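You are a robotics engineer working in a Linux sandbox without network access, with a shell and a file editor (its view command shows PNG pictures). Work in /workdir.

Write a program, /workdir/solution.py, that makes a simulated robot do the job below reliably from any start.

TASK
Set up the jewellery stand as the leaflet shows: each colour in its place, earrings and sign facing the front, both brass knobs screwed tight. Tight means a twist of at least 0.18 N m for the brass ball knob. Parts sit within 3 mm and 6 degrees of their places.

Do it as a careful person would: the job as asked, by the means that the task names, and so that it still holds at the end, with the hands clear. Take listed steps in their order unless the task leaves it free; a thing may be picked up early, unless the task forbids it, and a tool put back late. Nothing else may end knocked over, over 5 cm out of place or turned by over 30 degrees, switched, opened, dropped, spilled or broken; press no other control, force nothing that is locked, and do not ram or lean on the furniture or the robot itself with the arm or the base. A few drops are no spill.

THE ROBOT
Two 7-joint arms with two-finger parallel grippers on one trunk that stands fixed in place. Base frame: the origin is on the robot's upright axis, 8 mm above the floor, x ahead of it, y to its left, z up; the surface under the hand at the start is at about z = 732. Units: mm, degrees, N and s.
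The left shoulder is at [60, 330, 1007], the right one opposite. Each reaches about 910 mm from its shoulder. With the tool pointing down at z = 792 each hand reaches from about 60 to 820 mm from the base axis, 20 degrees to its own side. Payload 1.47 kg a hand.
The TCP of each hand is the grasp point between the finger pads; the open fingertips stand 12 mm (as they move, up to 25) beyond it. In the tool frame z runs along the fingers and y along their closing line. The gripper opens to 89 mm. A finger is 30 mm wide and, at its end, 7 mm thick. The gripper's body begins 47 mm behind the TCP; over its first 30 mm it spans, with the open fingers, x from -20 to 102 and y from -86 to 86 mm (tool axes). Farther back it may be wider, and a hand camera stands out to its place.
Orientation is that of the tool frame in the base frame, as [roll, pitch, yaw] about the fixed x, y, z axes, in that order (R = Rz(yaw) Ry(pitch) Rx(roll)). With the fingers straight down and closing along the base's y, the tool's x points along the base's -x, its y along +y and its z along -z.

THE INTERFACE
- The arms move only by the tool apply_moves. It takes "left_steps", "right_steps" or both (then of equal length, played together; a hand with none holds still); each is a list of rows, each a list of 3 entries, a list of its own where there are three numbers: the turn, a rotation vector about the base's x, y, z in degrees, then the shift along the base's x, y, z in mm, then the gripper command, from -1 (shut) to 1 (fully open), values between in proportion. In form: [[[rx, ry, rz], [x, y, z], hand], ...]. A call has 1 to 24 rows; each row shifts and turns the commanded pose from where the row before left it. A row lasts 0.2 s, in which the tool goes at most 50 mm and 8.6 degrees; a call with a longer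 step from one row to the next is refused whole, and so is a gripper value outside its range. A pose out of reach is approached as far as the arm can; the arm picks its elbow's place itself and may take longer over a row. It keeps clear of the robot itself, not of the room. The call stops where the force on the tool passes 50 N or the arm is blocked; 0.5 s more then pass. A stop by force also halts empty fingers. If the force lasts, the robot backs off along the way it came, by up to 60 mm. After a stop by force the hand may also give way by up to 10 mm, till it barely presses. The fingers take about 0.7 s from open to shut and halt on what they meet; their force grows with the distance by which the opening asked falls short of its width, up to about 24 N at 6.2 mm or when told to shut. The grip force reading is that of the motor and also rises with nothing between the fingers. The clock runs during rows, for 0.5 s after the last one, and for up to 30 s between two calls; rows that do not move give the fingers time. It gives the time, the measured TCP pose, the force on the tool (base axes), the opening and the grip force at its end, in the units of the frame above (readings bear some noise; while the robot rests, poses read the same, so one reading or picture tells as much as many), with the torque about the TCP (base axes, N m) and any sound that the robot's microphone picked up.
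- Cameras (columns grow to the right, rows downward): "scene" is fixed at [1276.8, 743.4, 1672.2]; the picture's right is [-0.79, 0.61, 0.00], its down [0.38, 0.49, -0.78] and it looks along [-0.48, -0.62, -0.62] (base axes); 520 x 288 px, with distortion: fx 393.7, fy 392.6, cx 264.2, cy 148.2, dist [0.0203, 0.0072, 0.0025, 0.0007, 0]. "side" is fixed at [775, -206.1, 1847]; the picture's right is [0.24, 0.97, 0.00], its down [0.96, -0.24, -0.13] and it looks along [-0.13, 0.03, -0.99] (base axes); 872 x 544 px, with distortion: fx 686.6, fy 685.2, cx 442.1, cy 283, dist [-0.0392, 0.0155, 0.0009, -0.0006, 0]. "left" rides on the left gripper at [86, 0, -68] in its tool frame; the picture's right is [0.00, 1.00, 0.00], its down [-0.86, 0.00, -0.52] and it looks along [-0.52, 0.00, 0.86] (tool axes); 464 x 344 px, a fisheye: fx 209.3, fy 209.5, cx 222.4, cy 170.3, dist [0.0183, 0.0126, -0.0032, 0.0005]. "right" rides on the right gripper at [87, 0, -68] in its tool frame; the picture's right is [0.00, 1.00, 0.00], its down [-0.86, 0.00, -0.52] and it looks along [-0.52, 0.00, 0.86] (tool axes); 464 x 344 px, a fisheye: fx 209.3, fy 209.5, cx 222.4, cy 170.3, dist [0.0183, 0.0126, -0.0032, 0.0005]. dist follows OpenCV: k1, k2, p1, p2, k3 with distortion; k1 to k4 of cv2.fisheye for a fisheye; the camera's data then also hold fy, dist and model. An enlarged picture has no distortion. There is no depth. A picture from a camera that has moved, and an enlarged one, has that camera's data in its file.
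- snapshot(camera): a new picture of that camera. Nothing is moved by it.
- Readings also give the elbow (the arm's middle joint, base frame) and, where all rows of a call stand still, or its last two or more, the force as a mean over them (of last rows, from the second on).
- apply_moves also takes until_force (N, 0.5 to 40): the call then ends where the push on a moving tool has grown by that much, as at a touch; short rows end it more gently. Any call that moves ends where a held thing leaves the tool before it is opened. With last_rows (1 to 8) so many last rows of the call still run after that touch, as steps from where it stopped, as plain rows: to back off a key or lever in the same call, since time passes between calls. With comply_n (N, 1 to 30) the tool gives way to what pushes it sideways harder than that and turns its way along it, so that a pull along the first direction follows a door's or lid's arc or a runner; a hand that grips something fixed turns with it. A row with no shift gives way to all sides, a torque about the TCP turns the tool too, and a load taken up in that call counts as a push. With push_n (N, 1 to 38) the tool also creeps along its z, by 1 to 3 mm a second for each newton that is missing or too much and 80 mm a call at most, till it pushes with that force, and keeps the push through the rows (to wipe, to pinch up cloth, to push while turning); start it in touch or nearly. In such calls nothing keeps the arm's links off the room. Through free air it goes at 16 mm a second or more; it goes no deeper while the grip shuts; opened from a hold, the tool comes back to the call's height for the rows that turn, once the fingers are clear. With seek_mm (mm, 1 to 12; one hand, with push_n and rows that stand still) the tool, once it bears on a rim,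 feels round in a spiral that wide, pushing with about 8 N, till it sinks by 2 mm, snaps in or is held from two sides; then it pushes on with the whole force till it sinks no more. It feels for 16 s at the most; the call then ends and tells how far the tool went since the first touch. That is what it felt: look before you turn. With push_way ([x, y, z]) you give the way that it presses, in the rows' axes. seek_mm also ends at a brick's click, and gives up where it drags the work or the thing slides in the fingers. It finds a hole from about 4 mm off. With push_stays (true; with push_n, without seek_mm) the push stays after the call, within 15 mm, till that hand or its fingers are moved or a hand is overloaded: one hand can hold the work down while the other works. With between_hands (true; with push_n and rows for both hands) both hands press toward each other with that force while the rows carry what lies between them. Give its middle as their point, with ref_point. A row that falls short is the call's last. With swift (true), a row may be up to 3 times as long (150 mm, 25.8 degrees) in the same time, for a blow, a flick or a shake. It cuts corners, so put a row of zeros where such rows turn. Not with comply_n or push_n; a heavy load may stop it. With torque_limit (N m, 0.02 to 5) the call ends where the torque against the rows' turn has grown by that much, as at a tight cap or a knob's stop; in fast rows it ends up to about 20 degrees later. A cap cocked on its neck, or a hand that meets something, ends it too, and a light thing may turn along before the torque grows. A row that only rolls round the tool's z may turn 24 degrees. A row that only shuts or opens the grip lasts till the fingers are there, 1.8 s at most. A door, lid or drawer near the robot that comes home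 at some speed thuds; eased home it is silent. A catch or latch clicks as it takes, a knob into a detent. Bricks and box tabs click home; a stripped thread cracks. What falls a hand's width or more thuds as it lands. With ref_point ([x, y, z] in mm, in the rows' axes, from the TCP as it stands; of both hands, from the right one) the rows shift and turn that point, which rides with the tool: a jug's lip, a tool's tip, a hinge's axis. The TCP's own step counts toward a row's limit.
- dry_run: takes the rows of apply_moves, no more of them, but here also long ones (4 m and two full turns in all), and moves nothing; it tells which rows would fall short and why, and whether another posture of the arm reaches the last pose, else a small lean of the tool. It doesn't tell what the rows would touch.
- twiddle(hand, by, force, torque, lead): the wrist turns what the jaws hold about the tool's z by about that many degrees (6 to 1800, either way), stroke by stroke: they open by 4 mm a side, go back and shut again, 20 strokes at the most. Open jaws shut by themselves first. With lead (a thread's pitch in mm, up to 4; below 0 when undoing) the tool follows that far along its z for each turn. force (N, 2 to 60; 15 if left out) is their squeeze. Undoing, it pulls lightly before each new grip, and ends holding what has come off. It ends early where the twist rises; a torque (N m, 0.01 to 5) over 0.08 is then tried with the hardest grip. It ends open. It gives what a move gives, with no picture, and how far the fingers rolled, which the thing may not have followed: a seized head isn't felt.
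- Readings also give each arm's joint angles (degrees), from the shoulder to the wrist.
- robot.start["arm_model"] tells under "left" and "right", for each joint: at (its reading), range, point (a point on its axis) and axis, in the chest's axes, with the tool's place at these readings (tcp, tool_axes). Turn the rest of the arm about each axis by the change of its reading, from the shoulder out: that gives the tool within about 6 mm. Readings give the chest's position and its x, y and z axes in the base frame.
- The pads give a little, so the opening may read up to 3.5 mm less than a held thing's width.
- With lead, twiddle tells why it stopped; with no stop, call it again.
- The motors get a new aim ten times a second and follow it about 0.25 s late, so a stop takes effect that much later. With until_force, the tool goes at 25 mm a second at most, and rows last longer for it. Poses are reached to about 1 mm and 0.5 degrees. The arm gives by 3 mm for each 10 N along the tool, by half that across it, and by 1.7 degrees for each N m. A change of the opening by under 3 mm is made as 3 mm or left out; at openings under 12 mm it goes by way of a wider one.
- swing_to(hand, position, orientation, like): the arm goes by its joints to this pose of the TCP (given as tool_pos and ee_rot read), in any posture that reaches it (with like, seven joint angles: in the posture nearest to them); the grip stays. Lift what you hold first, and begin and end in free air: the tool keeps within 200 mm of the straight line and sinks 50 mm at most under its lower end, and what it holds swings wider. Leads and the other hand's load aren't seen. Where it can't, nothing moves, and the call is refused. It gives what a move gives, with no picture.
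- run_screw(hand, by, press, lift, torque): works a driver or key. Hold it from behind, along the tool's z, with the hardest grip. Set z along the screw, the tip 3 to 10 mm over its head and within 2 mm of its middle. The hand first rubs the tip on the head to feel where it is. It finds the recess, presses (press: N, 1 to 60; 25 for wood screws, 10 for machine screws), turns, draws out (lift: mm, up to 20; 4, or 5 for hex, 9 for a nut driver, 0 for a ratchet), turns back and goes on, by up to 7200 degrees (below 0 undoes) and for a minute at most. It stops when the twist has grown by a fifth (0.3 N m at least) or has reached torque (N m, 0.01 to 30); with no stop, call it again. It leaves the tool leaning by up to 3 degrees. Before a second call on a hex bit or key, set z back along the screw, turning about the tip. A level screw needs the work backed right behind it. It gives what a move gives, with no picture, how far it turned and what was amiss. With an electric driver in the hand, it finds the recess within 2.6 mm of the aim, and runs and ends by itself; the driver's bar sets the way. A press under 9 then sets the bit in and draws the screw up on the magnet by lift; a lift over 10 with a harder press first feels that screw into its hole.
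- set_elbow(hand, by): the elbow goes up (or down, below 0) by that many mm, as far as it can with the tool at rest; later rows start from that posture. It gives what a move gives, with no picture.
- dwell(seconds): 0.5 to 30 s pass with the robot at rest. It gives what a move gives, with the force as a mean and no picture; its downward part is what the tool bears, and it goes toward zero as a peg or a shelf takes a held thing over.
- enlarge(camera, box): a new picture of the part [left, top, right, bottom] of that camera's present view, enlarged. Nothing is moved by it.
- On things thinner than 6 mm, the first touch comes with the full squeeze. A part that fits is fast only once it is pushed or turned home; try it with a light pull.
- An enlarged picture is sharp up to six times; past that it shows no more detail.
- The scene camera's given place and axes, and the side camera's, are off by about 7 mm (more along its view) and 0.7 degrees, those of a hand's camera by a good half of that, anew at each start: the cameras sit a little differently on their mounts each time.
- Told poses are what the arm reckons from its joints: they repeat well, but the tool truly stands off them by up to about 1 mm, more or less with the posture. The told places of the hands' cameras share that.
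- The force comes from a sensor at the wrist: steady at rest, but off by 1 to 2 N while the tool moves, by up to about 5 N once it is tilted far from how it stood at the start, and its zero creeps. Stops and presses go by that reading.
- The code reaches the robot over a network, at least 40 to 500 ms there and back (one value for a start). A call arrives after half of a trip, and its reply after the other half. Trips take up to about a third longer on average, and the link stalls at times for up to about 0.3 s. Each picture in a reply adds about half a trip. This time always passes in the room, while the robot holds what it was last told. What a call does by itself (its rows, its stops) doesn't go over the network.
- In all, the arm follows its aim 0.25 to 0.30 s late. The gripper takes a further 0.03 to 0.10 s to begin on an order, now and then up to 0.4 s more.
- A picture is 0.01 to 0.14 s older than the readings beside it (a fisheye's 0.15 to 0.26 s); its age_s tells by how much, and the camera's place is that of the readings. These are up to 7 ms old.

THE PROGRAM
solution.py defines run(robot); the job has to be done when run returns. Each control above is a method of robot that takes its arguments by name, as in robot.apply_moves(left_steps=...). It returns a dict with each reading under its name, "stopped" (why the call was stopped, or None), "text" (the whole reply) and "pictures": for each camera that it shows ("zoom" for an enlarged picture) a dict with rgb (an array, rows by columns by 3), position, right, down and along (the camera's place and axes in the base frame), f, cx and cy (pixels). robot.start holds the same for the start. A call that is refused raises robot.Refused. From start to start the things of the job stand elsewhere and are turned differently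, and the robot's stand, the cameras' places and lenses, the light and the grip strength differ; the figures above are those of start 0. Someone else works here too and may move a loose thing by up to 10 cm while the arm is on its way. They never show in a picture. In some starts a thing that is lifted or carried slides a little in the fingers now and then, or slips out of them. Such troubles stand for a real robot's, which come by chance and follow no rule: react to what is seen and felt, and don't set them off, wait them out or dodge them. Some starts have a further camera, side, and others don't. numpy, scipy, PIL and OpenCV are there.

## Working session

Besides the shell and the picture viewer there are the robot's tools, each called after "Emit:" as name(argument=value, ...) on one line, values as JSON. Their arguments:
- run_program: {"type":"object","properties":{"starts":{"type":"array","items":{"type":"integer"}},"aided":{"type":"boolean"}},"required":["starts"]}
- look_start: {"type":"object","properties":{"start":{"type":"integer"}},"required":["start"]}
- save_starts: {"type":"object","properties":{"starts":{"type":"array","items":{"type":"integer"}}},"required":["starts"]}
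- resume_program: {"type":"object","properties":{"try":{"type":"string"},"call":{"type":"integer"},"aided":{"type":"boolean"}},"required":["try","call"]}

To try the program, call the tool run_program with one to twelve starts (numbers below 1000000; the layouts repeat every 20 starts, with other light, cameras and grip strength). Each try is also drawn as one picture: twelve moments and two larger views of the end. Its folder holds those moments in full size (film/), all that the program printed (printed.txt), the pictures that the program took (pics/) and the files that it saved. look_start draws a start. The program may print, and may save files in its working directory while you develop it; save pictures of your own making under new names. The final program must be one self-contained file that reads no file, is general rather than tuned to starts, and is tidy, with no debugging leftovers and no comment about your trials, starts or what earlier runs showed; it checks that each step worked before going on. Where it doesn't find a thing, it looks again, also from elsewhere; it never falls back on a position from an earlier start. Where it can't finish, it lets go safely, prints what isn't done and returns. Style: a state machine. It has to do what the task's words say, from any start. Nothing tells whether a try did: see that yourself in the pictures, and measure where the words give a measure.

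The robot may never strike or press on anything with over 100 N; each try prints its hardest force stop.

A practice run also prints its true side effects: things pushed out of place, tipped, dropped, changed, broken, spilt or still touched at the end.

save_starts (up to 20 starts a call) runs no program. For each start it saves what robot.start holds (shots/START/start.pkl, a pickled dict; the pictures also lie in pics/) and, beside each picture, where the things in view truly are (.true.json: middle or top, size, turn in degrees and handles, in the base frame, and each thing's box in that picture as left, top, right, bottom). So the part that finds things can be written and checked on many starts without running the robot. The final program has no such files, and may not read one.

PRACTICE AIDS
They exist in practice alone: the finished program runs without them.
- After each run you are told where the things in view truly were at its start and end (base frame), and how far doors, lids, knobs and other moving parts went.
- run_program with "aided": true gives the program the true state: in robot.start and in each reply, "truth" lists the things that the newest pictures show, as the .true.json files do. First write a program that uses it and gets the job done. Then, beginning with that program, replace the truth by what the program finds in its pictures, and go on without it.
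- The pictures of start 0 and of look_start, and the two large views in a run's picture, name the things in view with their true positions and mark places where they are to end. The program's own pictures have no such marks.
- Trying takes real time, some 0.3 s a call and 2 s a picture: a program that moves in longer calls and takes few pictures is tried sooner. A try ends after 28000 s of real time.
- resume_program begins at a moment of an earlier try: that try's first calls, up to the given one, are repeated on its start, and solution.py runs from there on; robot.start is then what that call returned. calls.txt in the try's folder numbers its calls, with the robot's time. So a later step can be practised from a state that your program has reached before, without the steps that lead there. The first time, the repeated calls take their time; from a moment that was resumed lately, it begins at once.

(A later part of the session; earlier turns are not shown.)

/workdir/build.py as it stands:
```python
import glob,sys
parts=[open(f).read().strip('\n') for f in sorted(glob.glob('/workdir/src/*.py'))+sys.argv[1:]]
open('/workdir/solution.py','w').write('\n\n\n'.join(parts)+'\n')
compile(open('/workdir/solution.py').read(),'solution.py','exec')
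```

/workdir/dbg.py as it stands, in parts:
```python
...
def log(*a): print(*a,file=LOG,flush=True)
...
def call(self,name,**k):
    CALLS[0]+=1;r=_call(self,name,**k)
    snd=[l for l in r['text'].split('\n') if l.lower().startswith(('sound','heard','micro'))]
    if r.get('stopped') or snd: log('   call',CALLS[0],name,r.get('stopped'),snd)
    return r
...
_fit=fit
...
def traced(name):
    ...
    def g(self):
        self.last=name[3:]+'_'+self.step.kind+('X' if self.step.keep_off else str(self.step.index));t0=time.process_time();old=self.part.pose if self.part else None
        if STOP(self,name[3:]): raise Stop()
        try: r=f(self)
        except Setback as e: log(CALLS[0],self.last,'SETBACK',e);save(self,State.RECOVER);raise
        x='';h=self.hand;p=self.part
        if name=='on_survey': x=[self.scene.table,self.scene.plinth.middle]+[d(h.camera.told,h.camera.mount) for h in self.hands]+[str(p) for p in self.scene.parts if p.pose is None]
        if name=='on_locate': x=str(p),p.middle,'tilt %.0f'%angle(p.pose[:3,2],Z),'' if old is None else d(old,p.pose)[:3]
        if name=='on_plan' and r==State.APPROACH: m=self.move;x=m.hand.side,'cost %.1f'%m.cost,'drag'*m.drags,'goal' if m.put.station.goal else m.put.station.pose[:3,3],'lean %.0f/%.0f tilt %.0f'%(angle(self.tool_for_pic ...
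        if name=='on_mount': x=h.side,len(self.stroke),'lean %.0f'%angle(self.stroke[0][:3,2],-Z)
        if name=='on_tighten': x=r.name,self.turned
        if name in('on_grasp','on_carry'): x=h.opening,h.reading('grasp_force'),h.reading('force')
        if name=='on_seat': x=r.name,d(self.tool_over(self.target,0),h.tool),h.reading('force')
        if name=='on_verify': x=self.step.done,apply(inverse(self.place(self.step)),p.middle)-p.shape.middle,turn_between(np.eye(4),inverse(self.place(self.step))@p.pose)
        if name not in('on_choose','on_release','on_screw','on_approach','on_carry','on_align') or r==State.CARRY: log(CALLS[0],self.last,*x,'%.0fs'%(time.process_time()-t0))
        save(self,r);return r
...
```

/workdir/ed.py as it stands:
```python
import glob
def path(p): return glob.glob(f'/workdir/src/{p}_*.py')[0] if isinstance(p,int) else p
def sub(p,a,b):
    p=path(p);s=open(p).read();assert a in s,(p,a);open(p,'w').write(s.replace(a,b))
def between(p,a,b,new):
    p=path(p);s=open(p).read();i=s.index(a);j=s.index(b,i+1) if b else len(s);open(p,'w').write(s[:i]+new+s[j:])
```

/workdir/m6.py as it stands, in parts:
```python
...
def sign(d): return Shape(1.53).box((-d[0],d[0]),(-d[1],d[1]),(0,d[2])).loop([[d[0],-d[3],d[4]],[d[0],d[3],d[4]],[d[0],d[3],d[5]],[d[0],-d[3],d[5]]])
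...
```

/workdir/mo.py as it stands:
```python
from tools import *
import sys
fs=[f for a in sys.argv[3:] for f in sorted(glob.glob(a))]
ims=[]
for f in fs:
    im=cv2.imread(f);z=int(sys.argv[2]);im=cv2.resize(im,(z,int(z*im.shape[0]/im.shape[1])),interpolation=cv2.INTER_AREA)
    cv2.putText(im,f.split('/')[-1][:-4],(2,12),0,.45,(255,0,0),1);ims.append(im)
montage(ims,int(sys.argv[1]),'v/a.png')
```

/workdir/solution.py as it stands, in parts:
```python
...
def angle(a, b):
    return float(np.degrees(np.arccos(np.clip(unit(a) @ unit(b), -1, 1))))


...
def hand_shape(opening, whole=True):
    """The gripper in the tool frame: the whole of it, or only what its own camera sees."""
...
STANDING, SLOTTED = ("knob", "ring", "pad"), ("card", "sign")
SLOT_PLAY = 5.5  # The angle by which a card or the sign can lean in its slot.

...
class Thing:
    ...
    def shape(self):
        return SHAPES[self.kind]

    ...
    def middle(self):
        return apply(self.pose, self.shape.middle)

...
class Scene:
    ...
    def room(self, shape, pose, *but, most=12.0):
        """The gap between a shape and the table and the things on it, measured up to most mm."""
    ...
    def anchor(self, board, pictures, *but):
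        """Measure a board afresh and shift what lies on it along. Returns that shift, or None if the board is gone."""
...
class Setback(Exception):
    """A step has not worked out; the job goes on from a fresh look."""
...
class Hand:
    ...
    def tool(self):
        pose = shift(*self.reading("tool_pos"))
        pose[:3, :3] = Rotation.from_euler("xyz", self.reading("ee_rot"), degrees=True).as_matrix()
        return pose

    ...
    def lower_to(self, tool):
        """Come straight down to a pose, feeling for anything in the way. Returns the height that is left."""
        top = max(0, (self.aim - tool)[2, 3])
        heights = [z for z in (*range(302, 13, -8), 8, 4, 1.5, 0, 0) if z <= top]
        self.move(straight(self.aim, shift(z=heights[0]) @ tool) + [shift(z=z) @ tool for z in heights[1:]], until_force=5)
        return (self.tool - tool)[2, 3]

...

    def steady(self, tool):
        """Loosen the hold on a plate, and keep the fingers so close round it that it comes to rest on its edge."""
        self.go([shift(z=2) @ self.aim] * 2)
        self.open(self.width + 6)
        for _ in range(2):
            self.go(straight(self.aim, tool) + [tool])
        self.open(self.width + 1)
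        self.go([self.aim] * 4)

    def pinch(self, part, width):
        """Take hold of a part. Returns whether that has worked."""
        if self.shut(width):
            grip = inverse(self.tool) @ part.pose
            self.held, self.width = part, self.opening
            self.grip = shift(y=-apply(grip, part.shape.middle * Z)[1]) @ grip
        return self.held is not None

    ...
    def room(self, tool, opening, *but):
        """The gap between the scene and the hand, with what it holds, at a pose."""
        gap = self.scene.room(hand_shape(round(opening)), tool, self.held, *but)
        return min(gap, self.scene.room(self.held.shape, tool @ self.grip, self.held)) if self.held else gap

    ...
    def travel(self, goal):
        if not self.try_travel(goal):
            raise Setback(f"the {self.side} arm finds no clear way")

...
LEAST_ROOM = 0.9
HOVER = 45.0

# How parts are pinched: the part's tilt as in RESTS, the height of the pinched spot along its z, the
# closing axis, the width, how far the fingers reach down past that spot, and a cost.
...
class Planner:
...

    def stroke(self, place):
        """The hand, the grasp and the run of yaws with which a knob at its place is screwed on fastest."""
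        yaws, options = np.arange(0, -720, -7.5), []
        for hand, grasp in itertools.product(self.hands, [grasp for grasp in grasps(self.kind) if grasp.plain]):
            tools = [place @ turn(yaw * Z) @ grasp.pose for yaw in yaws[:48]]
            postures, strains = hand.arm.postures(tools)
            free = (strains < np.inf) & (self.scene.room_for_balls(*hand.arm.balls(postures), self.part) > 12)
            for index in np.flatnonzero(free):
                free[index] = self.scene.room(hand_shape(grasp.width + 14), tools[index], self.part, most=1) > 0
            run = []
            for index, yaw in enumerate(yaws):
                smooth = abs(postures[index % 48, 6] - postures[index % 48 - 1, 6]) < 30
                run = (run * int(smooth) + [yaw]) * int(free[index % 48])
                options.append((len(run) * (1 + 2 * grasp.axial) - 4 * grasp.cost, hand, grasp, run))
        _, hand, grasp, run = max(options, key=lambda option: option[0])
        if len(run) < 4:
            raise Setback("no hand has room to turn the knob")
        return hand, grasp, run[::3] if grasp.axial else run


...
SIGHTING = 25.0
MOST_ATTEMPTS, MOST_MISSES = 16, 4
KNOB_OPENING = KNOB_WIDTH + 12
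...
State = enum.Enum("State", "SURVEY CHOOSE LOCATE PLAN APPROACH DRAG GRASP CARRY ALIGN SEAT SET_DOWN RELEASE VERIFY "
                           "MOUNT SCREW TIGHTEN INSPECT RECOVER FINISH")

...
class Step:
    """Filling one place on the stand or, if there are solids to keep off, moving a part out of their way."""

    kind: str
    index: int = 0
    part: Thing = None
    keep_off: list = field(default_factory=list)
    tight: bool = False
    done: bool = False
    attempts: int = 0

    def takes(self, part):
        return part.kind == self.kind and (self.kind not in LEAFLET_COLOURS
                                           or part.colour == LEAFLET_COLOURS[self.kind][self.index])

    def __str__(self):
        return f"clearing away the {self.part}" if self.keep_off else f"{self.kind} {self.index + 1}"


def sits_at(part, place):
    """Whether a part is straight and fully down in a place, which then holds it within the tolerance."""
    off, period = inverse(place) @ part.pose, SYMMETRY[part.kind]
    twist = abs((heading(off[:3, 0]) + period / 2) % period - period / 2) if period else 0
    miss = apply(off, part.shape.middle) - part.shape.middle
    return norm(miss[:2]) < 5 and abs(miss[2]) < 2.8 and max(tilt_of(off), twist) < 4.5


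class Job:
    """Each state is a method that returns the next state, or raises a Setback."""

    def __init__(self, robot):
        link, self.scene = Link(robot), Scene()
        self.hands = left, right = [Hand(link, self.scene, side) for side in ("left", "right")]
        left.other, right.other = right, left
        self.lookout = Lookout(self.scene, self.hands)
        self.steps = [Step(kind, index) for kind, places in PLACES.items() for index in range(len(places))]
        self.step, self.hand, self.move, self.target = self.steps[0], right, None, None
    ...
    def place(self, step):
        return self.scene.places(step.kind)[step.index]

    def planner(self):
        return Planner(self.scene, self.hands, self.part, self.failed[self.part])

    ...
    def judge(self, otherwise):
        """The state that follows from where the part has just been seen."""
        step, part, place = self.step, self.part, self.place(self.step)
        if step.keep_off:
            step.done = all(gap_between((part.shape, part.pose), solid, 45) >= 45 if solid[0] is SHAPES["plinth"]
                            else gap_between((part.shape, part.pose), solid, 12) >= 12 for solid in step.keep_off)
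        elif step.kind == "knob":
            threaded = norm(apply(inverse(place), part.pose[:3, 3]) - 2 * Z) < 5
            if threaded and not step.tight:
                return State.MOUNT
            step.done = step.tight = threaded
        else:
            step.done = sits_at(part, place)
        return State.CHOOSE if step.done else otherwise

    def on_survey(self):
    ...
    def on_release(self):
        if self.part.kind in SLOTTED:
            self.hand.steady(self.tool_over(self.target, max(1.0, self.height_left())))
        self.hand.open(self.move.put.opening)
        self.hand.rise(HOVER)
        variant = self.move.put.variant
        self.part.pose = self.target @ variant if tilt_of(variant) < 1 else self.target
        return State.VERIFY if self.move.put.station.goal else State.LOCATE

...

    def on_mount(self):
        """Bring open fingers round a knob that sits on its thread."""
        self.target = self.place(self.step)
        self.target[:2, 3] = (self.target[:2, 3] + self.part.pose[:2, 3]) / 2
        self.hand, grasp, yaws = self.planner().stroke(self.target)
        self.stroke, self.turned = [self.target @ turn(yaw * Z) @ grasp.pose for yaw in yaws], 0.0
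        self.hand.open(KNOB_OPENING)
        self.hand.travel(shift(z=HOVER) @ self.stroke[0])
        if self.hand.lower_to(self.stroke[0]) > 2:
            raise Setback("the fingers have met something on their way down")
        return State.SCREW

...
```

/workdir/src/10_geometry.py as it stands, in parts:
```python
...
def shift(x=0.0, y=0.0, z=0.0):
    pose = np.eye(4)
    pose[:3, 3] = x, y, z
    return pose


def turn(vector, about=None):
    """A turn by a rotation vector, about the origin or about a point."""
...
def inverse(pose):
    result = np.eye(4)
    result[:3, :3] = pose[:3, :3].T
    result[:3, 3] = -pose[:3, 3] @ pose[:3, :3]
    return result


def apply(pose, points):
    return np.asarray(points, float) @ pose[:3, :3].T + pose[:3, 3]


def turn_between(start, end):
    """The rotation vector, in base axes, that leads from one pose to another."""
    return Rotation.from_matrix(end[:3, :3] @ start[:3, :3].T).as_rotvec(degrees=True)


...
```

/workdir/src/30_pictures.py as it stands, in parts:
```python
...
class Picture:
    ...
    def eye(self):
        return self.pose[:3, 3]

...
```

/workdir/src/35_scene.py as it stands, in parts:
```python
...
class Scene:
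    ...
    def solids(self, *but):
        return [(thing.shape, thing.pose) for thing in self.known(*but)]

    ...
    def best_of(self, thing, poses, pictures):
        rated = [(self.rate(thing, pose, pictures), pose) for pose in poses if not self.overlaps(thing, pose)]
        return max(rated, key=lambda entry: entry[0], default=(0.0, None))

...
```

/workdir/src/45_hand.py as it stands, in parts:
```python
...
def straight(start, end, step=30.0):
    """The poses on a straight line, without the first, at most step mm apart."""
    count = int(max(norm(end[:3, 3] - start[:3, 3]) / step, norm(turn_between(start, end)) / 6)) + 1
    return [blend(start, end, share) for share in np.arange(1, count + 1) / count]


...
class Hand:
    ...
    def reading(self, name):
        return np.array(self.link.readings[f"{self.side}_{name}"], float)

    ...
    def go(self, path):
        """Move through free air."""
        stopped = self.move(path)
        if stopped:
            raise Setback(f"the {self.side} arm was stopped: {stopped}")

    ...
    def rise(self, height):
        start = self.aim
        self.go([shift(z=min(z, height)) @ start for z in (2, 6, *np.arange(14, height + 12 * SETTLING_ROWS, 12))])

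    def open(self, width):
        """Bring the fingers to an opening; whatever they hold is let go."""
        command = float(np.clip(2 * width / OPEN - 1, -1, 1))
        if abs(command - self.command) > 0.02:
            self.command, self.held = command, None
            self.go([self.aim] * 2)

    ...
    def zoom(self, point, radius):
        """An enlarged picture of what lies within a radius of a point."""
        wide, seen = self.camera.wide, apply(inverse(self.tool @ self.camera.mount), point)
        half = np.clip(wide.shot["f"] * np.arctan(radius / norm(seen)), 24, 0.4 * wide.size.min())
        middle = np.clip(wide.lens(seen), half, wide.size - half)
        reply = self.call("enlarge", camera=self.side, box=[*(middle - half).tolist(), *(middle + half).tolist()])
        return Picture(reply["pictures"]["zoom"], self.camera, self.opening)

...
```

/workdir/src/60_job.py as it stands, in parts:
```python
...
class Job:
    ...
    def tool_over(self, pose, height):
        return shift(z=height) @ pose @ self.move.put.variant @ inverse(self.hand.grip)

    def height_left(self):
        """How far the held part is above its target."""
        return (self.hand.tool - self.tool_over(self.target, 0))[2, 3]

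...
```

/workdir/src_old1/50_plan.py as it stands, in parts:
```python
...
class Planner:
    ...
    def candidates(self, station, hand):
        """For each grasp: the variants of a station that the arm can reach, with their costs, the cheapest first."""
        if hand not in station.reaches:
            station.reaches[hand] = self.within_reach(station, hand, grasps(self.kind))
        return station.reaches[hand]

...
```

```bash
cd /workdir && cat > x.py <<'EOF'
ONLY=('card',)
STOP=lambda job,name:name=='release'
RESUME=('029_start47',56)
def AFTER(job):
    h,p,sc,T=job.hand,job.part,job.scene,job.target
    base=job.tool_over(T,job.height_left()+1.5);fw=T[:3,0];grip=h.grip;k=[0]
    def look(tag):
        pic=h.zoom(apply(T,35*Z),50);PICS.clear();k[0]+=1
        t=[t for t in h.link.readings['truth'] if p.colour in t['name']][0]
        s,pose=sc.best_of(p,[_fit([pic],p.shape,T@turn(a*Y,5*Z),sc.solids(p),1.6,.7,1.5,3.) for a in(-5.5,-2.5,0,2.5,5.5)],[pic])
        return '%s %d/%.0f fit %.1f'%(tag,t['tilt'],apply(inverse(T),t['centre'])[0]-3.5,turn_between(np.eye(4),inverse(T)@pose)[1])
    def to(x,step=2):
        t=shift(*x*fw)@base
        h.go(straight(h.aim,t,step)+[t]);return (h.tool-base)[:3,3]@fw
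    h.go([shift(z=2)@h.aim]*2);h.open(9)
    for top in (1,2,3,4,1,2,3,2):
        h.open(9);play=(h.opening-2.4)/2
        a=to(-play-5.3);F=h.reading('force')@fw
        b=to(play+top,1.)
        to(top,1.5)
        h.open(24);r=[look('open')]
        for _ in range(2):
            h.link.call('dwell',seconds=30);r.append(look('late'))
        log('top %.1f play %.1f back %.1f F %.1f push %.1f'%(top,play,a+play,F,b-play),*r)
    h.open(24);h.rise(40)
EOF
python3 build.py dbg.py x.py; sed -n 1,400p src/30_pictures.py | grep -n "^def \|^class \|    def "
```

```text
6:def told_pose(shot):
12:class Camera:
15:    def __init__(self, shot, tool):
22:class Picture:
25:    def __init__(self, shot, camera, opening=OPEN):
31:    def develop(self, shot):
40:    def pose(self):
44:    def eye(self):
47:    def lens(self, points):
58:    def project(self, points):
61:    def covers(self, pixels, border=3):
67:    def ray(self, pixel):
76:    def at_height(self, ray, z):
79:    def scale(self, point):
84:    def free(self, points, blockers):
98:    def outline(self, shape, pose, blockers):
114:    def silhouette(self, shape, pose, border):
124:    def tint(self, colour):
137:    def from_above(self, middle, half, cell):
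151:    def edges_near(self, pixels, normals, reach):
165:def sample(image, pixels):
170:def adjust(sights, spreads, reach):
206:def edge_matches(picture, shape, pose, blockers, slack=0.3):
216:def edge_support(picture, shape, pose, blockers, slack=0.3):
222:def fit(pictures, shape, pose, blockers, reach=4.0, rise=3.0, tilt=0.01, spin=10.0):
226:    def pose_of(values):
233:def likeness(picture, shape, colour, pose, blockers):
259:class Finder:
264:    def __init__(self, picture, middle, half, cell, blockers=()):
283:    def tint(self, colour):
288:    def spots(self, colour, apart, most):
297:    def slide(self, shape, colour, pose, reach, blockers=None):
```

Emit:
resume_program(try="029_start47", call=56, aided=true)

```text
start 47: the program ran to its end; ended at 713 s after 82 calls; force stops 0; side effects: none; picture: runs/032_start47/film.png
truly, at the start (base frame, mm): cream display plinth middle [687.0, -4.0, 752.0], turned 87.0 degrees; square brass post middle [641.0, -459.0, 799.0], turned 91.0 degrees; square brass post middle [640.0, -399.0, 799.0], turned 91.0 degrees; walnut bridge middle [768.0, -342.0, 770.0], turned 91.0 degrees; grey ring cone middle [639.0, -339.0, 774.0], turned 91.0 degrees; wide gold ring middle [681.0, 284.0, 760.0], turned 91.0 degrees; pink earring card middle [616.0, 419.0, 777.0], turned 91.0 degrees; green brooch pad middle [755.0, 333.0, 768.0], turned 91.0 degrees; grey ring cone middle [589.0, -395.0, 767.0], turned 95.0 degrees; wide red ring middle [680.0, 336.0, 760.0], turned 91.0 degrees; blue earring card middle [619.0, 243.0, 777.0], turned 91.0 degrees; purple brooch pad middle [753.0, 418.0, 768.0], turned 91.0 degrees; grey ring cone middle [685.0, -549.0, 750.0], turned -125.0 degrees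; wide teal ring middle [667.0, 231.0, 760.0], turned -17.0 degrees; yellow earring card middle [618.0, 331.0, 777.0], turned 91.0 degrees; orange brooch pad middle [756.0, 248.0, 768.0], turned 91.0 degrees
truly, at the end (base frame, mm): cream display plinth middle [687.0, -4.0, 752.0], turned 87.0 degrees; square brass post middle [641.0, -459.0, 799.0], turned 91.0 degrees; square brass post middle [640.0, -399.0, 799.0], turned 91.0 degrees; walnut bridge middle [768.0, -342.0, 770.0], turned 91.0 degrees; grey ring cone middle [639.0, -339.0, 774.0], turned 91.0 degrees; wide gold ring middle [681.0, 284.0, 760.0], turned 91.0 degrees; pink earring card middle [685.0, -79.0, 783.0], turned 87.0 degrees; green brooch pad middle [755.0, 333.0, 768.0], turned 91.0 degrees; grey ring cone middle [589.0, -395.0, 767.0], turned 95.0 degrees; wide red ring middle [680.0, 336.0, 760.0], turned 91.0 degrees; blue earring card middle [619.0, 243.0, 777.0], turned 91.0 degrees; purple brooch pad middle [753.0, 418.0, 768.0], turned 91.0 degrees; grey ring cone middle [685.0, -549.0, 750.0], turned -125.0 degrees; wide teal ring middle [667.0, 231.0, 760.0], turned -17.0 degrees; yellow earring card middle [618.0, 331.0, 777.0], turned 91.0 degrees; orange brooch pad middle [756.0, 248.0, 768.0], turned 91.0 degrees
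real 394 s, cpu 4 s
```

```bash
cd /workdir && cat runs/032_start47/log.txt; sed -n 165,258p src/30_pictures.py
```

```text
top 1.0 play 2.8 back -4.9 F 0.3 push 1.2 open 1/2 fit 3.0 late 1/2 fit 3.0 late 1/2 fit 3.0
top 2.0 play 2.8 back -5.2 F 0.1 push 1.9 open 6/3 fit 6.1 late 6/3 fit 6.1 late 6/3 fit 6.1
top 3.0 play 2.8 back -5.0 F 0.9 push 2.7 open 6/3 fit 6.1 late 6/3 fit 6.1 late 6/3 fit 6.2
top 4.0 play 2.8 back -4.7 F -0.5 push 3.9 open 6/3 fit 6.1 late 6/3 fit 6.2 late 6/3 fit 6.1
top 1.0 play 2.8 back -4.6 F -0.1 push 1.0 open 1/2 fit 1.0 late 1/2 fit 3.0 late 1/2 fit 1.2
top 2.0 play 3.0 back -5.1 F 0.9 push 1.1 open 1/2 fit 2.7 late 1/2 fit 2.7 late 1/2 fit 2.7
top 3.0 play 3.0 back -4.6 F -0.1 push 2.5 open 6/3 fit 6.1 late 6/3 fit 6.1 late 6/3 fit 6.1
top 2.0 play 3.4 back -4.9 F -0.4 push 1.9 open 6/3 fit 6.1 late 6/3 fit 6.2 late 6/3 fit 6.1
def sample(image, pixels):
    return cv2.remap(image, np.clip(pixels, -1e4, 1e4).astype(np.float32), None, cv2.INTER_LINEAR,
                     borderMode=cv2.BORDER_REPLICATE)


def adjust(sights, spreads, reach):
    """Find the parameters that lay shapes on the edges in pictures.

    Each sight is (picture, shape, pose as a function of the parameters, blockers). The parameters
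    start at zero and are believed to lie within their spreads; edges are sought within reach mm.
    """
    spreads = np.asarray(spreads, float)
    values = np.zeros(len(spreads))
    nudges = 0.01 * np.eye(len(spreads))
    for width in [w for w in (16, 10, 6, 4, 2.5, 1.6, 1.0, 0.6) if w <= reach] + [0.4]:
        matches = []
        for picture, shape, pose_of, blockers in sights:
            pose = pose_of(values)
            points, pixels, normals = picture.outline(shape, pose, blockers)
            if len(points):
                span = max(1.5, width * picture.scale(apply(pose, points.mean(0))))
                offsets, clear = picture.edges_near(pixels, normals, min(span, 60))
                matches.append((picture, pose_of, points, pixels, normals, span, offsets, clear))
        for narrowing in (0.6, 0.45, 0.35):
            matrix, vector = np.diag(spreads ** -2), -values * spreads ** -2
            for picture, pose_of, points, pixels, normals, span, offsets, clear in matches:
                to_camera = inverse(picture.pose)
                poses = np.array([to_camera @ pose_of(v) for v in (values, *(values + nudges))])
                seen = picture.lens(points @ poses[:, :3, :3].transpose(0, 2, 1) + poses[:, None, :3, 3])
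                moved = ((seen - pixels) * normals).sum(2)
                gaps = offsets - moved[0][:, None]
                trust = clear * np.exp(-0.5 * (gaps / (narrowing * span)) ** 2)
                best = np.arange(len(points)), trust.argmax(1)
                slopes = (moved[1:] - moved[0]) / 0.01
                weighted = slopes * trust[best] / max(1.0, 0.5 * span) ** 2
                matrix += weighted @ slopes.T
                vector += weighted @ gaps[best]
            values += np.linalg.solve(matrix, vector)
    return values


def edge_matches(picture, shape, pose, blockers, slack=0.3):
    """How well the picture bears out each visible edge point of a shape (0 to 1), and the edge's normal there."""
    points, pixels, normals = picture.outline(shape, pose, blockers)
    if not len(points):
        return np.zeros(0), normals
    span = max(0.8, slack * picture.scale(apply(pose, points.mean(0))))
    offsets, clear = picture.edges_near(pixels, normals, 2.5 * span)
    return (np.minimum(1.4 * clear, 1) * np.exp(-0.5 * (offsets / span) ** 2)).max(1), normals


def edge_support(picture, shape, pose, blockers, slack=0.3):
    """How well the picture's edges bear out a pose (0 to 1), and on how many points that rests."""
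    matches = edge_matches(picture, shape, pose, blockers, slack)[0]
    return float(matches.sum() / max(len(matches), 1)), len(matches)


def fit(pictures, shape, pose, blockers, reach=4.0, rise=3.0, tilt=0.01, spin=10.0):
    """Refine a pose. Rise, tilt and spin tell how far its height and its angles may be off."""
    middle = apply(pose, shape.middle)

    def pose_of(values):
        return shift(*values[:3]) @ turn(values[3:], middle) @ pose

    sights = [(picture, shape, pose_of, blockers) for picture in pictures]
    return pose_of(adjust(sights, [2 * reach, 2 * reach, rise, tilt, tilt, spin], reach))


def likeness(picture, shape, colour, pose, blockers):
    """How well a picture shows a thing at a pose (0 to 1), and how much the picture can tell about it."""
    support, count = edge_support(picture, shape, pose, blockers, 0.4)
    mask, corner = picture.silhouette(shape, pose, 1)
    pixels = np.argwhere(mask)[::max(1, int(mask.sum()) // 150), ::-1] + corner
    if count < 8 or not len(pixels):
        return 0.0, 0.0
    back, middle = inverse(pose), apply(pose, shape.middle)
    depths = norm(middle - picture.eye) + np.linspace(-1, 1, 15) * shape.radius
    along = picture.eye + picture.ray(pixels)[:, None] * depths[:, None]
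    inside = np.maximum(shape.distance(apply(back, along).reshape(-1, 3)), 0).reshape(len(pixels), -1)
    seen = picture.free(along[np.arange(len(pixels)), inside.argmin(1)] + 1.5 * Z, blockers)
    if not seen.any():
        return 0.0, 0.0
    where = tuple(pixels[seen, ::-1].T)
    glare = picture.rgb[where].min(1) > 225
    score = support * min(1.0, 0.2 + 1.5 * np.maximum(picture.tint(colour)[where], 0.4 * glare).mean())
    trim = apply(pose, shape.trim[~shape.hides(shape.trim, apply(back, picture.eye), -0.12)])
    body = cv2.convexHull(np.float32(picture.project(apply(pose, shape.corners[0]))))
    trim = [pixel for pixel in picture.project(trim[picture.free(trim, blockers)])
            if cv2.pointPolygonTest(body, tuple(pixel), True) > 2]
    if trim:
        score *= 1.12 - 0.24 * sample(picture.tint(colour), np.array([trim])).mean()
    return score, seen.mean() * min(3.0, picture.scale(middle))
```

```bash
cd /workdir && ls runs/032_start47/pics | head -30; python3 mo.py 3 464 runs/032_start47/pics/00[0-9]*zoom.png runs/032_start47/pics/01[0-9]*zoom.png; cat dev.py
```

```text
081_zoom.json
081_zoom.png
084_zoom.json
084_zoom.png
087_zoom.json
087_zoom.png
093_zoom.json
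093_zoom.png
096_zoom.json
096_zoom.png
099_zoom.json
099_zoom.png
105_zoom.json
105_zoom.png
108_zoom.json
108_zoom.png
111_zoom.json
111_zoom.png
117_zoom.json
117_zoom.png
120_zoom.json
120_zoom.png
123_zoom.json
123_zoom.png
129_zoom.json
129_zoom.png
132_zoom.json
132_zoom.png
135_zoom.json
135_zoom.png
from tools import *
import time,sys,os
np.set_printoptions(precision=2,suppress=True,linewidth=170)
def load(g,upto=99):
    for f in sorted(glob.glob('/workdir/src/*.py')):
        if int(os.path.basename(f)[:2])<=upto: exec(compile(open(f).read(),f,'exec'),g)
def draw(pic,items,z=1,col=(0,0,255)):
    im=cv2.resize(np.ascontiguousarray(pic.shot['rgb'][:,:,::-1]),None,fx=z,fy=z,interpolation=cv2.INTER_CUBIC)
    for it in items:
        _,px,_=pic.outline(it[0],it[1],it[2] if len(it)>2 else [])
        for u,v in np.round((px+.5)*z-.5).astype(int): im[v:v+1+(z>1.5),u:u+1+(z>1.5)]=col
    return im
def toolpose(r,h):
    T=np.eye(4);T[:3,:3]=Rot.from_euler('xyz',r[h+'_ee_rot'],degrees=True).as_matrix();T[:3,3]=r[h+'_tool_pos'];return T
def offline(g,run,name='s.pkl'):
    s=int(run.split('start')[1].split('/')[0]);S=pickle.load(open(f'{run}/{name}','rb'));sc=g['Scene']();sc.table=S['table']
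    for k,t in sc.fixed.items(): t.pose=S['fixed'][k]
    for t,p in zip(sc.parts,S['parts']): t.pose=p
    st=S.get('start') or pickle.load(open(f'shots/{s}/start.pkl','rb'))
    cams={h:g['Camera'](st['pictures'][h],toolpose(st,h)) for h in('left','right')}
    for c,m in zip(cams.values(),S['cams']): c.mount,c.gains=m
    return sc,cams,lambda n,h,w=88.9:g['Picture'](loadpic(glob.glob(f'{run}/pics/{n:03d}*.png')[0]),cams[h],w)
def jobat(g,run,n):
    class Un(pickle.Unpickler):
        def persistent_load(self,k): return g[k]
    f=[f for f in sorted(glob.glob(f'/workdir/runs/{run}/j*.pkl')) if int(f[-8:-4])>=n][0]
    job,state,pics=Un(open(f,'rb')).load();cam={h.side:h.camera for h in job.hands}
    return job,{k:g['Picture'](shot,cam[side],w) for k,side,w,shot in pics}
def d(a,b): return np.r_[(b-a)[:3,3],Rot.from_matrix(b[:3,:3]@a[:3,:3].T).as_rotvec(degrees=True)]Traceback (most recent call last):
  File "/workdir/mo.py", line 8, in <module>
    montage(ims,int(sys.argv[1]),'v/a.png')
    ~~~~~~~^^^^^^^^^^^^^^^^^^^^^^^^^^^^^^^^
  File "/workdir/tools.py", line 5, in montage
    h=max(i.shape[0] for i in ims); w=max(i.shape[1] for i in ims)
ValueError: max() iterable argument is empty
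```

```bash
cd /workdir && python3 mo.py 3 464 runs/032_start47/pics/081_zoom.png runs/032_start47/pics/093_zoom.png runs/032_start47/pics/129_zoom.png
```

```text
(no output)
```

View /workdir/v/a.png

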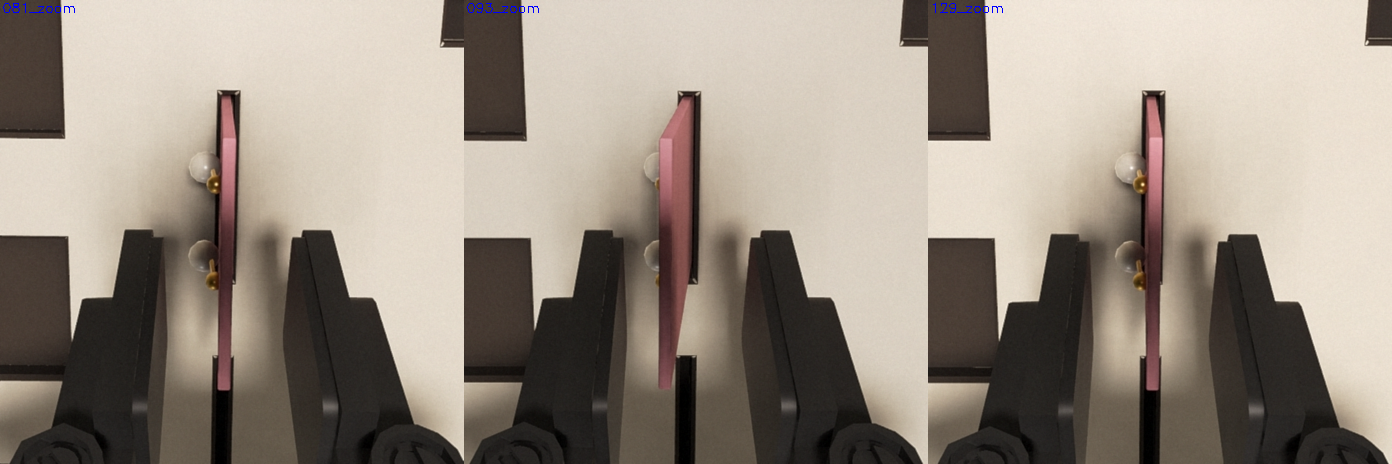

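```bash
cd /workdir
cat > /tmp/e.py <<'EOF'
from ed import *
between(45,'    def steady(self','    def pinch(self','')
sub(60,'''        if self.part.kind in SLOTTED:
            self.hand.steady(self.tool_over(self.target, max(1.0, self.height_left())))
''','')
sub(60,'MOST_ATTEMPTS, MOST_MISSES = 16, 4','MOST_ATTEMPTS, MOST_MISSES, MOST_NUDGES = 16, 4, 10')
sub(60,'"MOUNT SCREW TIGHTEN','"NUDGE MOUNT SCREW TIGHTEN')
sub(60,'''    attempts: int = 0

''','''    attempts: int = 0
    nudges: int = 0
    balance: float = 0.0  # Where the top of a card or the sign is thought to be when it stands on its edge.

''')
sub(60,'''class Job:
''','''def overhang(part, place):
    """How far the top of a part lies in front of its place."""
    return apply(inverse(place) @ part.pose, 2 * part.shape.middle * Z)[0]


class Job:
''')
sub(60,'''        else:
            step.done = sits_at(part, place)
''','''        elif step.kind in SLOTTED:
            lean = np.clip(np.degrees(overhang(part, place) / (2 * part.shape.middle[2] - 5)), -SLOT_PLAY, SLOT_PLAY)
            in_slot = sits_at(part, place @ turn(lean * Y, 5 * Z))
            if in_slot and abs(lean) > 0.6 * SLOT_PLAY and step.nudges < MOST_NUDGES:
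                return State.NUDGE
            step.done = in_slot
        else:
            step.done = sits_at(part, place)
''')
sub(60,'''    def on_mount(self):
''','''    def on_nudge(self):
        """Straddle a plate that leans in its slot, and push its top with one finger until it stands on its edge."""
        step, part = self.step, self.part
        step.nudges += 1
        self.hand, grasp = hand, _ = self.planner().straddle(self.place(step))
        side = np.sign(overhang(part, self.place(step)))

        def tool_at(x):
            return self.place(step) @ shift(x) @ grasp.pose

        hand.open(STRADDLE)
        hand.travel(shift(z=HOVER) @ tool_at(side * SWAY))
        self.scene.anchor(self.scene.plinth, [hand.zoom(part.middle, part.shape.radius + SIGHTING)])
        if hand.lower_to(tool_at(side * SWAY)) > 2:
            raise Setback("the fingers have met something on their way down")
        step.balance = np.clip(step.balance - side * (step.nudges > 1), -2, 2)
        lead = side * ((hand.opening - grasp.width) / 2 + 0.6)
        end = tool_at(step.balance - lead)
        hand.go(straight(hand.aim, end, 1) + [end])
        step.balance = (hand.tool - tool_at(0))[:3, 3] @ self.place(step)[:3, 0] + lead
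        hand.go(straight(hand.aim, tool_at(0), 1.5))
        hand.rise(HOVER)
        part.pose = self.place(step)
        return State.VERIFY

    def on_mount(self):
''')
sub(50,'''HOVER = 45.0
''','''HOVER = 45.0
STRADDLE, SWAY = 10, 5.0  # The opening round a plate that leans in its slot, and how far its top can sway.
''')
sub(50,'''    def stroke(self, place):
''','''    def straddle(self, place):
        """The hand and the grasp with the most room to push a plate at its place forward and back."""
        station, options = self.station(place), []
        for hand in self.hands:
            options += [(grasp.cost + ways[0][0], hand, grasp) for grasp, ways in self.candidates(station, hand, None).items()
                        if grasp.width < STRADDLE]
        best, least = None, np.inf
        for cost, hand, grasp in sorted(options, key=lambda option: option[0]):
            if least <= cost:
                break
            gap = min(self.scene.room(hand_shape(STRADDLE), place @ shift(x, 0, z) @ grasp.pose, self.part, most=5)
                      for x in (-SWAY - 1, SWAY + 1) for z in (0, HOVER / 2))
            if gap > LEAST_ROOM and cost + 5 - gap < least:
                best, least = (hand, grasp), cost + 5 - gap
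        if not best:
            raise Setback(f"no hand has room to straighten the {self.part}")
        return best

    def stroke(self, place):
''')
sub(20,'SLOT_PLAY = 5.5','SLOT_PLAY = 6.0')
sub('dbg.py',"        if name=='on_mount':","        if name=='on_nudge': x=h.side,'lean %.0f'%angle(h.tool[:3,2],-Z),'from %.1f'%apply(inverse(self.place(self.step))@old,2*p.shape.middle*Z)[0],'balance %.1f'%self.step.balance,'w',h.opening\n        if name=='on_mount':")
sub('dbg.py',"inverse(self.place(self.step))@p.pose)\n","inverse(self.place(self.step))@p.pose),'top %.1f'%overhang(p,self.place(self.step)),[(t['name'][:4],t['tilt']) for t in h.link.readings.get('truth',[]) if 'card' in t['name']]\n")
EOF
PYTHONPATH=. python3 /tmp/e.py; cat > x.py <<'EOF'
ONLY=('card','sign','pad')
EOF
python3 build.py dbg.py x.py; python3 -m pyflakes solution.py 2>/dev/null | head; cat t3.py
```

```text
from t2 import *
class R:
    Refused=KeyError
def world(f):
    sc,get,T=setup(f)
    c=f.replace('.pkl','.parts')
    if not os.path.exists(c):
        P={k:get('areazoom',h)+get('areazoom2',h) for k,h in(('frame tray','right'),('jewellery tray','left'))}
        for t in sorted(sc.parts,key=lambda t:(t.kind=='cone',-t.shape.radius)):
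            s,t.pose=sc.find(t,P[tray_of(t.kind)],sc.fixed[tray_of(t.kind)].middle,230)
            if t.colour=='teal': s,t.pose=sc.find(t,get('teal')+get('teal2'),t.middle,25)
        pickle.dump([t.pose for t in sc.parts],open(c,'wb'))
    for t,W in zip(sc.parts,pickle.load(open(c,'rb'))): t.pose=sc.tidied(t,W)
    r=R();r.start=pickle.load(open(f,'rb'))[-1]['start'];link=Link(r)
    hands=[Hand(link,sc,h) for h in('left','right')]
    return sc,hands
if __name__=='__main__':
  fs=sorted(glob.glob('data/??.pkl'))[int(sys.argv[1])::2] if int(sys.argv[1])<2 else [f'data/{a}.pkl' for a in sys.argv[1:]]
  for f in fs:
    sc,hands=world(f);o=f[5:7];t0=time.time();done=[]
    for kind in PLACES:
        tray=sc.tray_of(kind).middle;todo=sorted(enumerate(sc.places(kind)),key=lambda e:-norm(e[1][:3,3]-tray));fails=[]
        while todo:
            i,place=todo.pop(0)
            c=[t for t in sc.parts if t.kind==kind and t not in done and (kind not in LEAFLET_COLOURS or t.colour==LEAFLET_COLOURS[kind][i])]
            t=min(c,key=lambda t:(fails.count(t),angle(t.pose[:3,2],Z)));o+=' '+kind[:2]
            for n in range(8):
                t1=time.time();way=way_into(kind,place);bl=sc.in_the_way(t,way);cr=None;m=t
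                if not bl:
                    P=Planner(sc,hands,t);cr=P.first_carry(place) or (P.drag(place) if t in fails or not todo else None)
                    if cr and cr.drags: way=way_along(t.pose,cr.put.station.pose);bl=sc.in_the_way(t,way)
                if bl: m=bl[0];cr=Planner(sc,hands,m).carry_aside([(t.shape,p) for p in way]);o+='{%s}'%m.kind[:2]
                if time.time()-t1>8: o+='(%.0fs)'%(time.time()-t1)
                if cr is None: o+='XXXX';break
                o+='D%.0f/%.0f'%(norm(d(m.pose,cr.put.station.pose)[:2]),d(m.pose,cr.put.station.pose)[5]) if cr.drags else '%s%.0f'%(cr.hand.side[0].upper(),cr.cost)
                m.pose=cr.put.station.pose
                if cr.put.station.goal: break
            if cr is None and t not in fails and todo: fails.append(t);todo.append((i,place));continue
            t.pose=place;done.append(t)
    print(o,'%.0fs'%(time.time()-t0),flush=True)
```

Emit:
run_program(starts=[42,47,56,51], aided=true)

```text
start 42: the program ran to its end; ended at 941 s after 405 calls; force stops 0; side effects: none; picture: runs/033_start42/film.png
truly, at the start (base frame, mm): cream display plinth middle [734.0, -105.0, 756.0], turned 88.0 degrees; square brass post middle [639.0, -594.0, 802.0], turned 76.0 degrees; square brass post middle [653.0, -535.0, 802.0], turned 76.0 degrees; walnut bridge middle [791.0, -512.0, 774.0], turned 76.0 degrees; grey ring cone middle [591.0, -394.0, 754.0], turned -139.0 degrees; wide gold ring middle [719.0, 178.0, 764.0], turned 88.0 degrees; pink earring card middle [662.0, 317.0, 781.0], turned 88.0 degrees; green brooch pad middle [795.0, 223.0, 771.0], turned 88.0 degrees; grey ring cone middle [583.0, -494.0, 770.0], turned 179.0 degrees; wide red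 ring middle [707.0, 219.0, 764.0], turned 91.0 degrees; blue earring card middle [654.0, 141.0, 781.0], turned 88.0 degrees; purple brooch pad middle [798.0, 308.0, 771.0], turned 88.0 degrees; grey ring cone middle [651.0, -296.0, 770.0], turned 12.0 degrees; wide teal ring middle [698.0, 115.0, 764.0], turned 131.0 degrees; yellow earring card middle [658.0, 229.0, 781.0], turned 88.0 degrees; orange brooch pad middle [791.0, 138.0, 771.0], turned 88.0 degrees
truly, at the end (base frame, mm): cream display plinth middle [735.0, -105.0, 756.0], turned 88.0 degrees; square brass post middle [639.0, -594.0, 802.0], turned 76.0 degrees; square brass post middle [653.0, -535.0, 802.0], turned 76.0 degrees; walnut bridge middle [791.0, -512.0, 774.0], turned 76.0 degrees; grey ring cone middle [591.0, -394.0, 754.0], turned -139.0 degrees; wide gold ring middle [719.0, 178.0, 764.0], turned 88.0 degrees; pink earring card middle [733.0, -179.0, 787.0], turned 88.0 degrees; green brooch pad middle [790.0, -217.0, 773.0], turned 178.0 degrees; grey ring cone middle [583.0, -494.0, 770.0], turned 179.0 degrees; wide red ring middle [707.0, 219.0, 764.0], turned 91.0 degrees; blue earring card middle [734.0, -104.0, 787.0], turned 88.0 degrees; purple brooch pad middle [793.0, -147.0, 773.0], turned 178.0 degrees; grey ring cone middle [651.0, -296.0, 770.0], turned 12.0 degrees; wide teal ring middle [698.0, 115.0, 764.0], turned 131.0 degrees; yellow earring card middle [740.0, -30.0, 787.0], turned 88.0 degrees; orange brooch pad middle [795.0, -78.0, 773.0], turned 178.0 degrees
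sign 1: no hand has room to straighten the black sign
sign 1: no hand has room to straighten the black sign
sign 1: no hand has room to straighten the black sign
sign 1: no hand has room to straighten the black sign
sign 1: no hand has room to straighten the black sign
sign 1: no hand has room to straighten the black sign
sign 1: no hand has room to straighten the black sign
sign 1: no hand has room to straighten the black sign
sign 1: no hand has room to straighten the black sign
sign 1: no hand has room to straighten the black sign
The stand is set up.
real 1032 s, cpu 150 s

start 47: the program ran to its end; ended at 488 s after 231 calls; force stops 0; side effects: none; picture: runs/033_start47/film.png
truly, at the start (base frame, mm): cream display plinth middle [687.0, -4.0, 752.0], turned 87.0 degrees; square brass post middle [641.0, -459.0, 799.0], turned 91.0 degrees; square brass post middle [640.0, -399.0, 799.0], turned 91.0 degrees; walnut bridge middle [768.0, -342.0, 770.0], turned 91.0 degrees; grey ring cone middle [639.0, -339.0, 774.0], turned 91.0 degrees; wide gold ring middle [681.0, 284.0, 760.0], turned 91.0 degrees; pink earring card middle [616.0, 419.0, 777.0], turned 91.0 degrees; green brooch pad middle [755.0, 333.0, 768.0], turned 91.0 degrees; grey ring cone middle [589.0, -395.0, 767.0], turned 95.0 degrees; wide red ring middle [680.0, 336.0, 760.0], turned 91.0 degrees; blue earring card middle [619.0, 243.0, 777.0], turned 91.0 degrees; purple brooch pad middle [753.0, 418.0, 768.0], turned 91.0 degrees; grey ring cone middle [685.0, -549.0, 750.0], turned -125.0 degrees; wide teal ring middle [667.0, 231.0, 760.0], turned -17.0 degrees; yellow earring card middle [618.0, 331.0, 777.0], turned 91.0 degrees; orange brooch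 pad middle [756.0, 248.0, 768.0], turned 91.0 degrees
truly, at the end (base frame, mm): cream display plinth middle [687.0, -4.0, 752.0], turned 87.0 degrees; square brass post middle [641.0, -459.0, 799.0], turned 91.0 degrees; square brass post middle [640.0, -399.0, 799.0], turned 91.0 degrees; walnut bridge middle [768.0, -342.0, 770.0], turned 91.0 degrees; grey ring cone middle [639.0, -339.0, 774.0], turned 91.0 degrees; wide gold ring middle [681.0, 284.0, 760.0], turned 91.0 degrees; pink earring card middle [683.0, -80.0, 783.0], turned 87.0 degrees; green brooch pad middle [742.0, -118.0, 770.0], turned 177.0 degrees; grey ring cone middle [589.0, -395.0, 767.0], turned 95.0 degrees; wide red ring middle [680.0, 336.0, 760.0], turned 91.0 degrees; blue earring card middle [687.0, -4.0, 783.0], turned 87.0 degrees; purple brooch pad middle [744.0, -47.0, 770.0], turned 87.0 degrees; grey ring cone middle [685.0, -549.0, 750.0], turned -125.0 degrees; wide teal ring middle [667.0, 231.0, 760.0], turned -17.0 degrees; yellow earring card middle [691.0, 71.0, 783.0], turned 87.0 degrees; orange brooch pad middle [749.0, 22.0, 770.0], turned 87.0 degrees
The stand is set up.
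real 588 s, cpu 91 s

start 56: the program ran to its end; ended at 455 s after 210 calls; force stops 0; side effects: none; picture: runs/033_start56/film.png
truly, at the start (base frame, mm): cream display plinth middle [677.0, 51.0, 744.0], turned 88.0 degrees; square brass post middle [603.0, -408.0, 790.0], turned 91.0 degrees; square brass post middle [603.0, -348.0, 790.0], turned 91.0 degrees; walnut bridge middle [731.0, -292.0, 762.0], turned 91.0 degrees; grey ring cone middle [524.0, -408.0, 758.0], turned 157.0 degrees; wide gold ring middle [660.0, 334.0, 752.0], turned 88.0 degrees; pink earring card middle [602.0, 472.0, 769.0], turned 88.0 degrees; green brooch pad middle [742.0, 390.0, 759.0], turned 110.0 degrees; grey ring cone middle [529.0, -335.0, 758.0], turned 103.0 degrees; wide red ring middle [662.0, 386.0, 752.0], turned 88.0 degrees; blue earring card middle [596.0, 296.0, 769.0], turned 88.0 degrees; purple brooch pad middle [739.0, 464.0, 759.0], turned 88.0 degrees; grey ring cone middle [585.0, -113.0, 751.0], turned -19.0 degrees; wide teal ring middle [658.0, 282.0, 752.0], turned 88.0 degrees; yellow earring card middle [599.0, 384.0, 769.0], turned 88.0 degrees; orange brooch pad middle [732.0, 294.0, 759.0], turned 88.0 degrees
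truly, at the end (base frame, mm): cream display plinth middle [677.0, 51.0, 744.0], turned 88.0 degrees; square brass post middle [603.0, -408.0, 790.0], turned 91.0 degrees; square brass post middle [603.0, -348.0, 790.0], turned 91.0 degrees; walnut bridge middle [731.0, -292.0, 762.0], turned 91.0 degrees; grey ring cone middle [524.0, -408.0, 758.0], turned 157.0 degrees; wide gold ring middle [660.0, 334.0, 752.0], turned 88.0 degrees; pink earring card middle [674.0, -24.0, 775.0], turned 88.0 degrees; green brooch pad middle [733.0, -62.0, 761.0], turned 178.0 degrees; grey ring cone middle [529.0, -335.0, 758.0], turned 103.0 degrees; wide red ring middle [662.0, 386.0, 752.0], turned 88.0 degrees; blue earring card middle [679.0, 51.0, 774.0], turned 88.0 degrees; purple brooch pad middle [735.0, 9.0, 761.0], turned 88.0 degrees; grey ring cone middle [585.0, -113.0, 751.0], turned -19.0 degrees; wide teal ring middle [658.0, 282.0, 752.0], turned 88.0 degrees; yellow earring card middle [682.0, 126.0, 774.0], turned 88.0 degrees; orange brooch pad middle [738.0, 79.0, 761.0], turned 88.0 degrees
The stand is set up.
real 586 s, cpu 107 s

start 51: the program ran to its end; ended at 590 s after 280 calls; force stops 0; side effects: none; picture: runs/033_start51/film.png
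truly, at the start (base frame, mm): cream display plinth middle [641.0, -117.0, 756.0], turned -106.0 degrees; square brass post middle [488.0, -549.0, 803.0], turned 67.0 degrees; square brass post middle [512.0, -494.0, 803.0], turned 67.0 degrees; walnut bridge middle [652.0, -495.0, 774.0], turned 67.0 degrees; grey ring cone middle [431.0, -443.0, 754.0], turned 55.0 degrees; wide gold ring middle [740.0, 142.0, 764.0], turned 75.0 degrees; pink earring card middle [714.0, 290.0, 781.0], turned 75.0 degrees; green brooch pad middle [819.0, 186.0, 772.0], turned 48.0 degrees; grey ring cone middle [414.0, -500.0, 754.0], turned 9.0 degrees; wide red ring middle [754.0, 193.0, 764.0], turned 75.0 degrees; blue earring card middle [669.0, 120.0, 781.0], turned 75.0 degrees; purple brooch pad middle [846.0, 252.0, 772.0], turned 75.0 degrees; grey ring cone middle [515.0, -282.0, 754.0], turned -133.0 degrees; wide teal ring middle [727.0, 92.0, 764.0], turned 75.0 degrees; yellow earring card middle [692.0, 205.0, 781.0], turned 75.0 degrees; orange brooch pad middle [802.0, 88.0, 772.0], turned 75.0 degrees
truly, at the end (base frame, mm): cream display plinth middle [641.0, -117.0, 756.0], turned -106.0 degrees; square brass post middle [488.0, -549.0, 803.0], turned 67.0 degrees; square brass post middle [512.0, -494.0, 803.0], turned 67.0 degrees; walnut bridge middle [652.0, -495.0, 774.0], turned 67.0 degrees; grey ring cone middle [431.0, -443.0, 754.0], turned 55.0 degrees; wide gold ring middle [740.0, 142.0, 764.0], turned 75.0 degrees; pink earring card middle [663.0, -45.0, 787.0], turned -106.0 degrees; green brooch pad middle [615.0, 6.0, 774.0], turned -16.0 degrees; grey ring cone middle [414.0, -500.0, 754.0], turned 9.0 degrees; wide red ring middle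 [754.0, 193.0, 764.0], turned 75.0 degrees; blue earring card middle [641.0, -117.0, 787.0], turned -106.0 degrees; purple brooch pad middle [595.0, -61.0, 774.0], turned -16.0 degrees; grey ring cone middle [515.0, -282.0, 754.0], turned -133.0 degrees; wide teal ring middle [727.0, 92.0, 764.0], turned 75.0 degrees; yellow earring card middle [623.0, -190.0, 787.0], turned -106.0 degrees; orange brooch pad middle [575.0, -129.0, 774.0], turned -16.0 degrees
The stand is set up.
real 700 s, cpu 109 s
```

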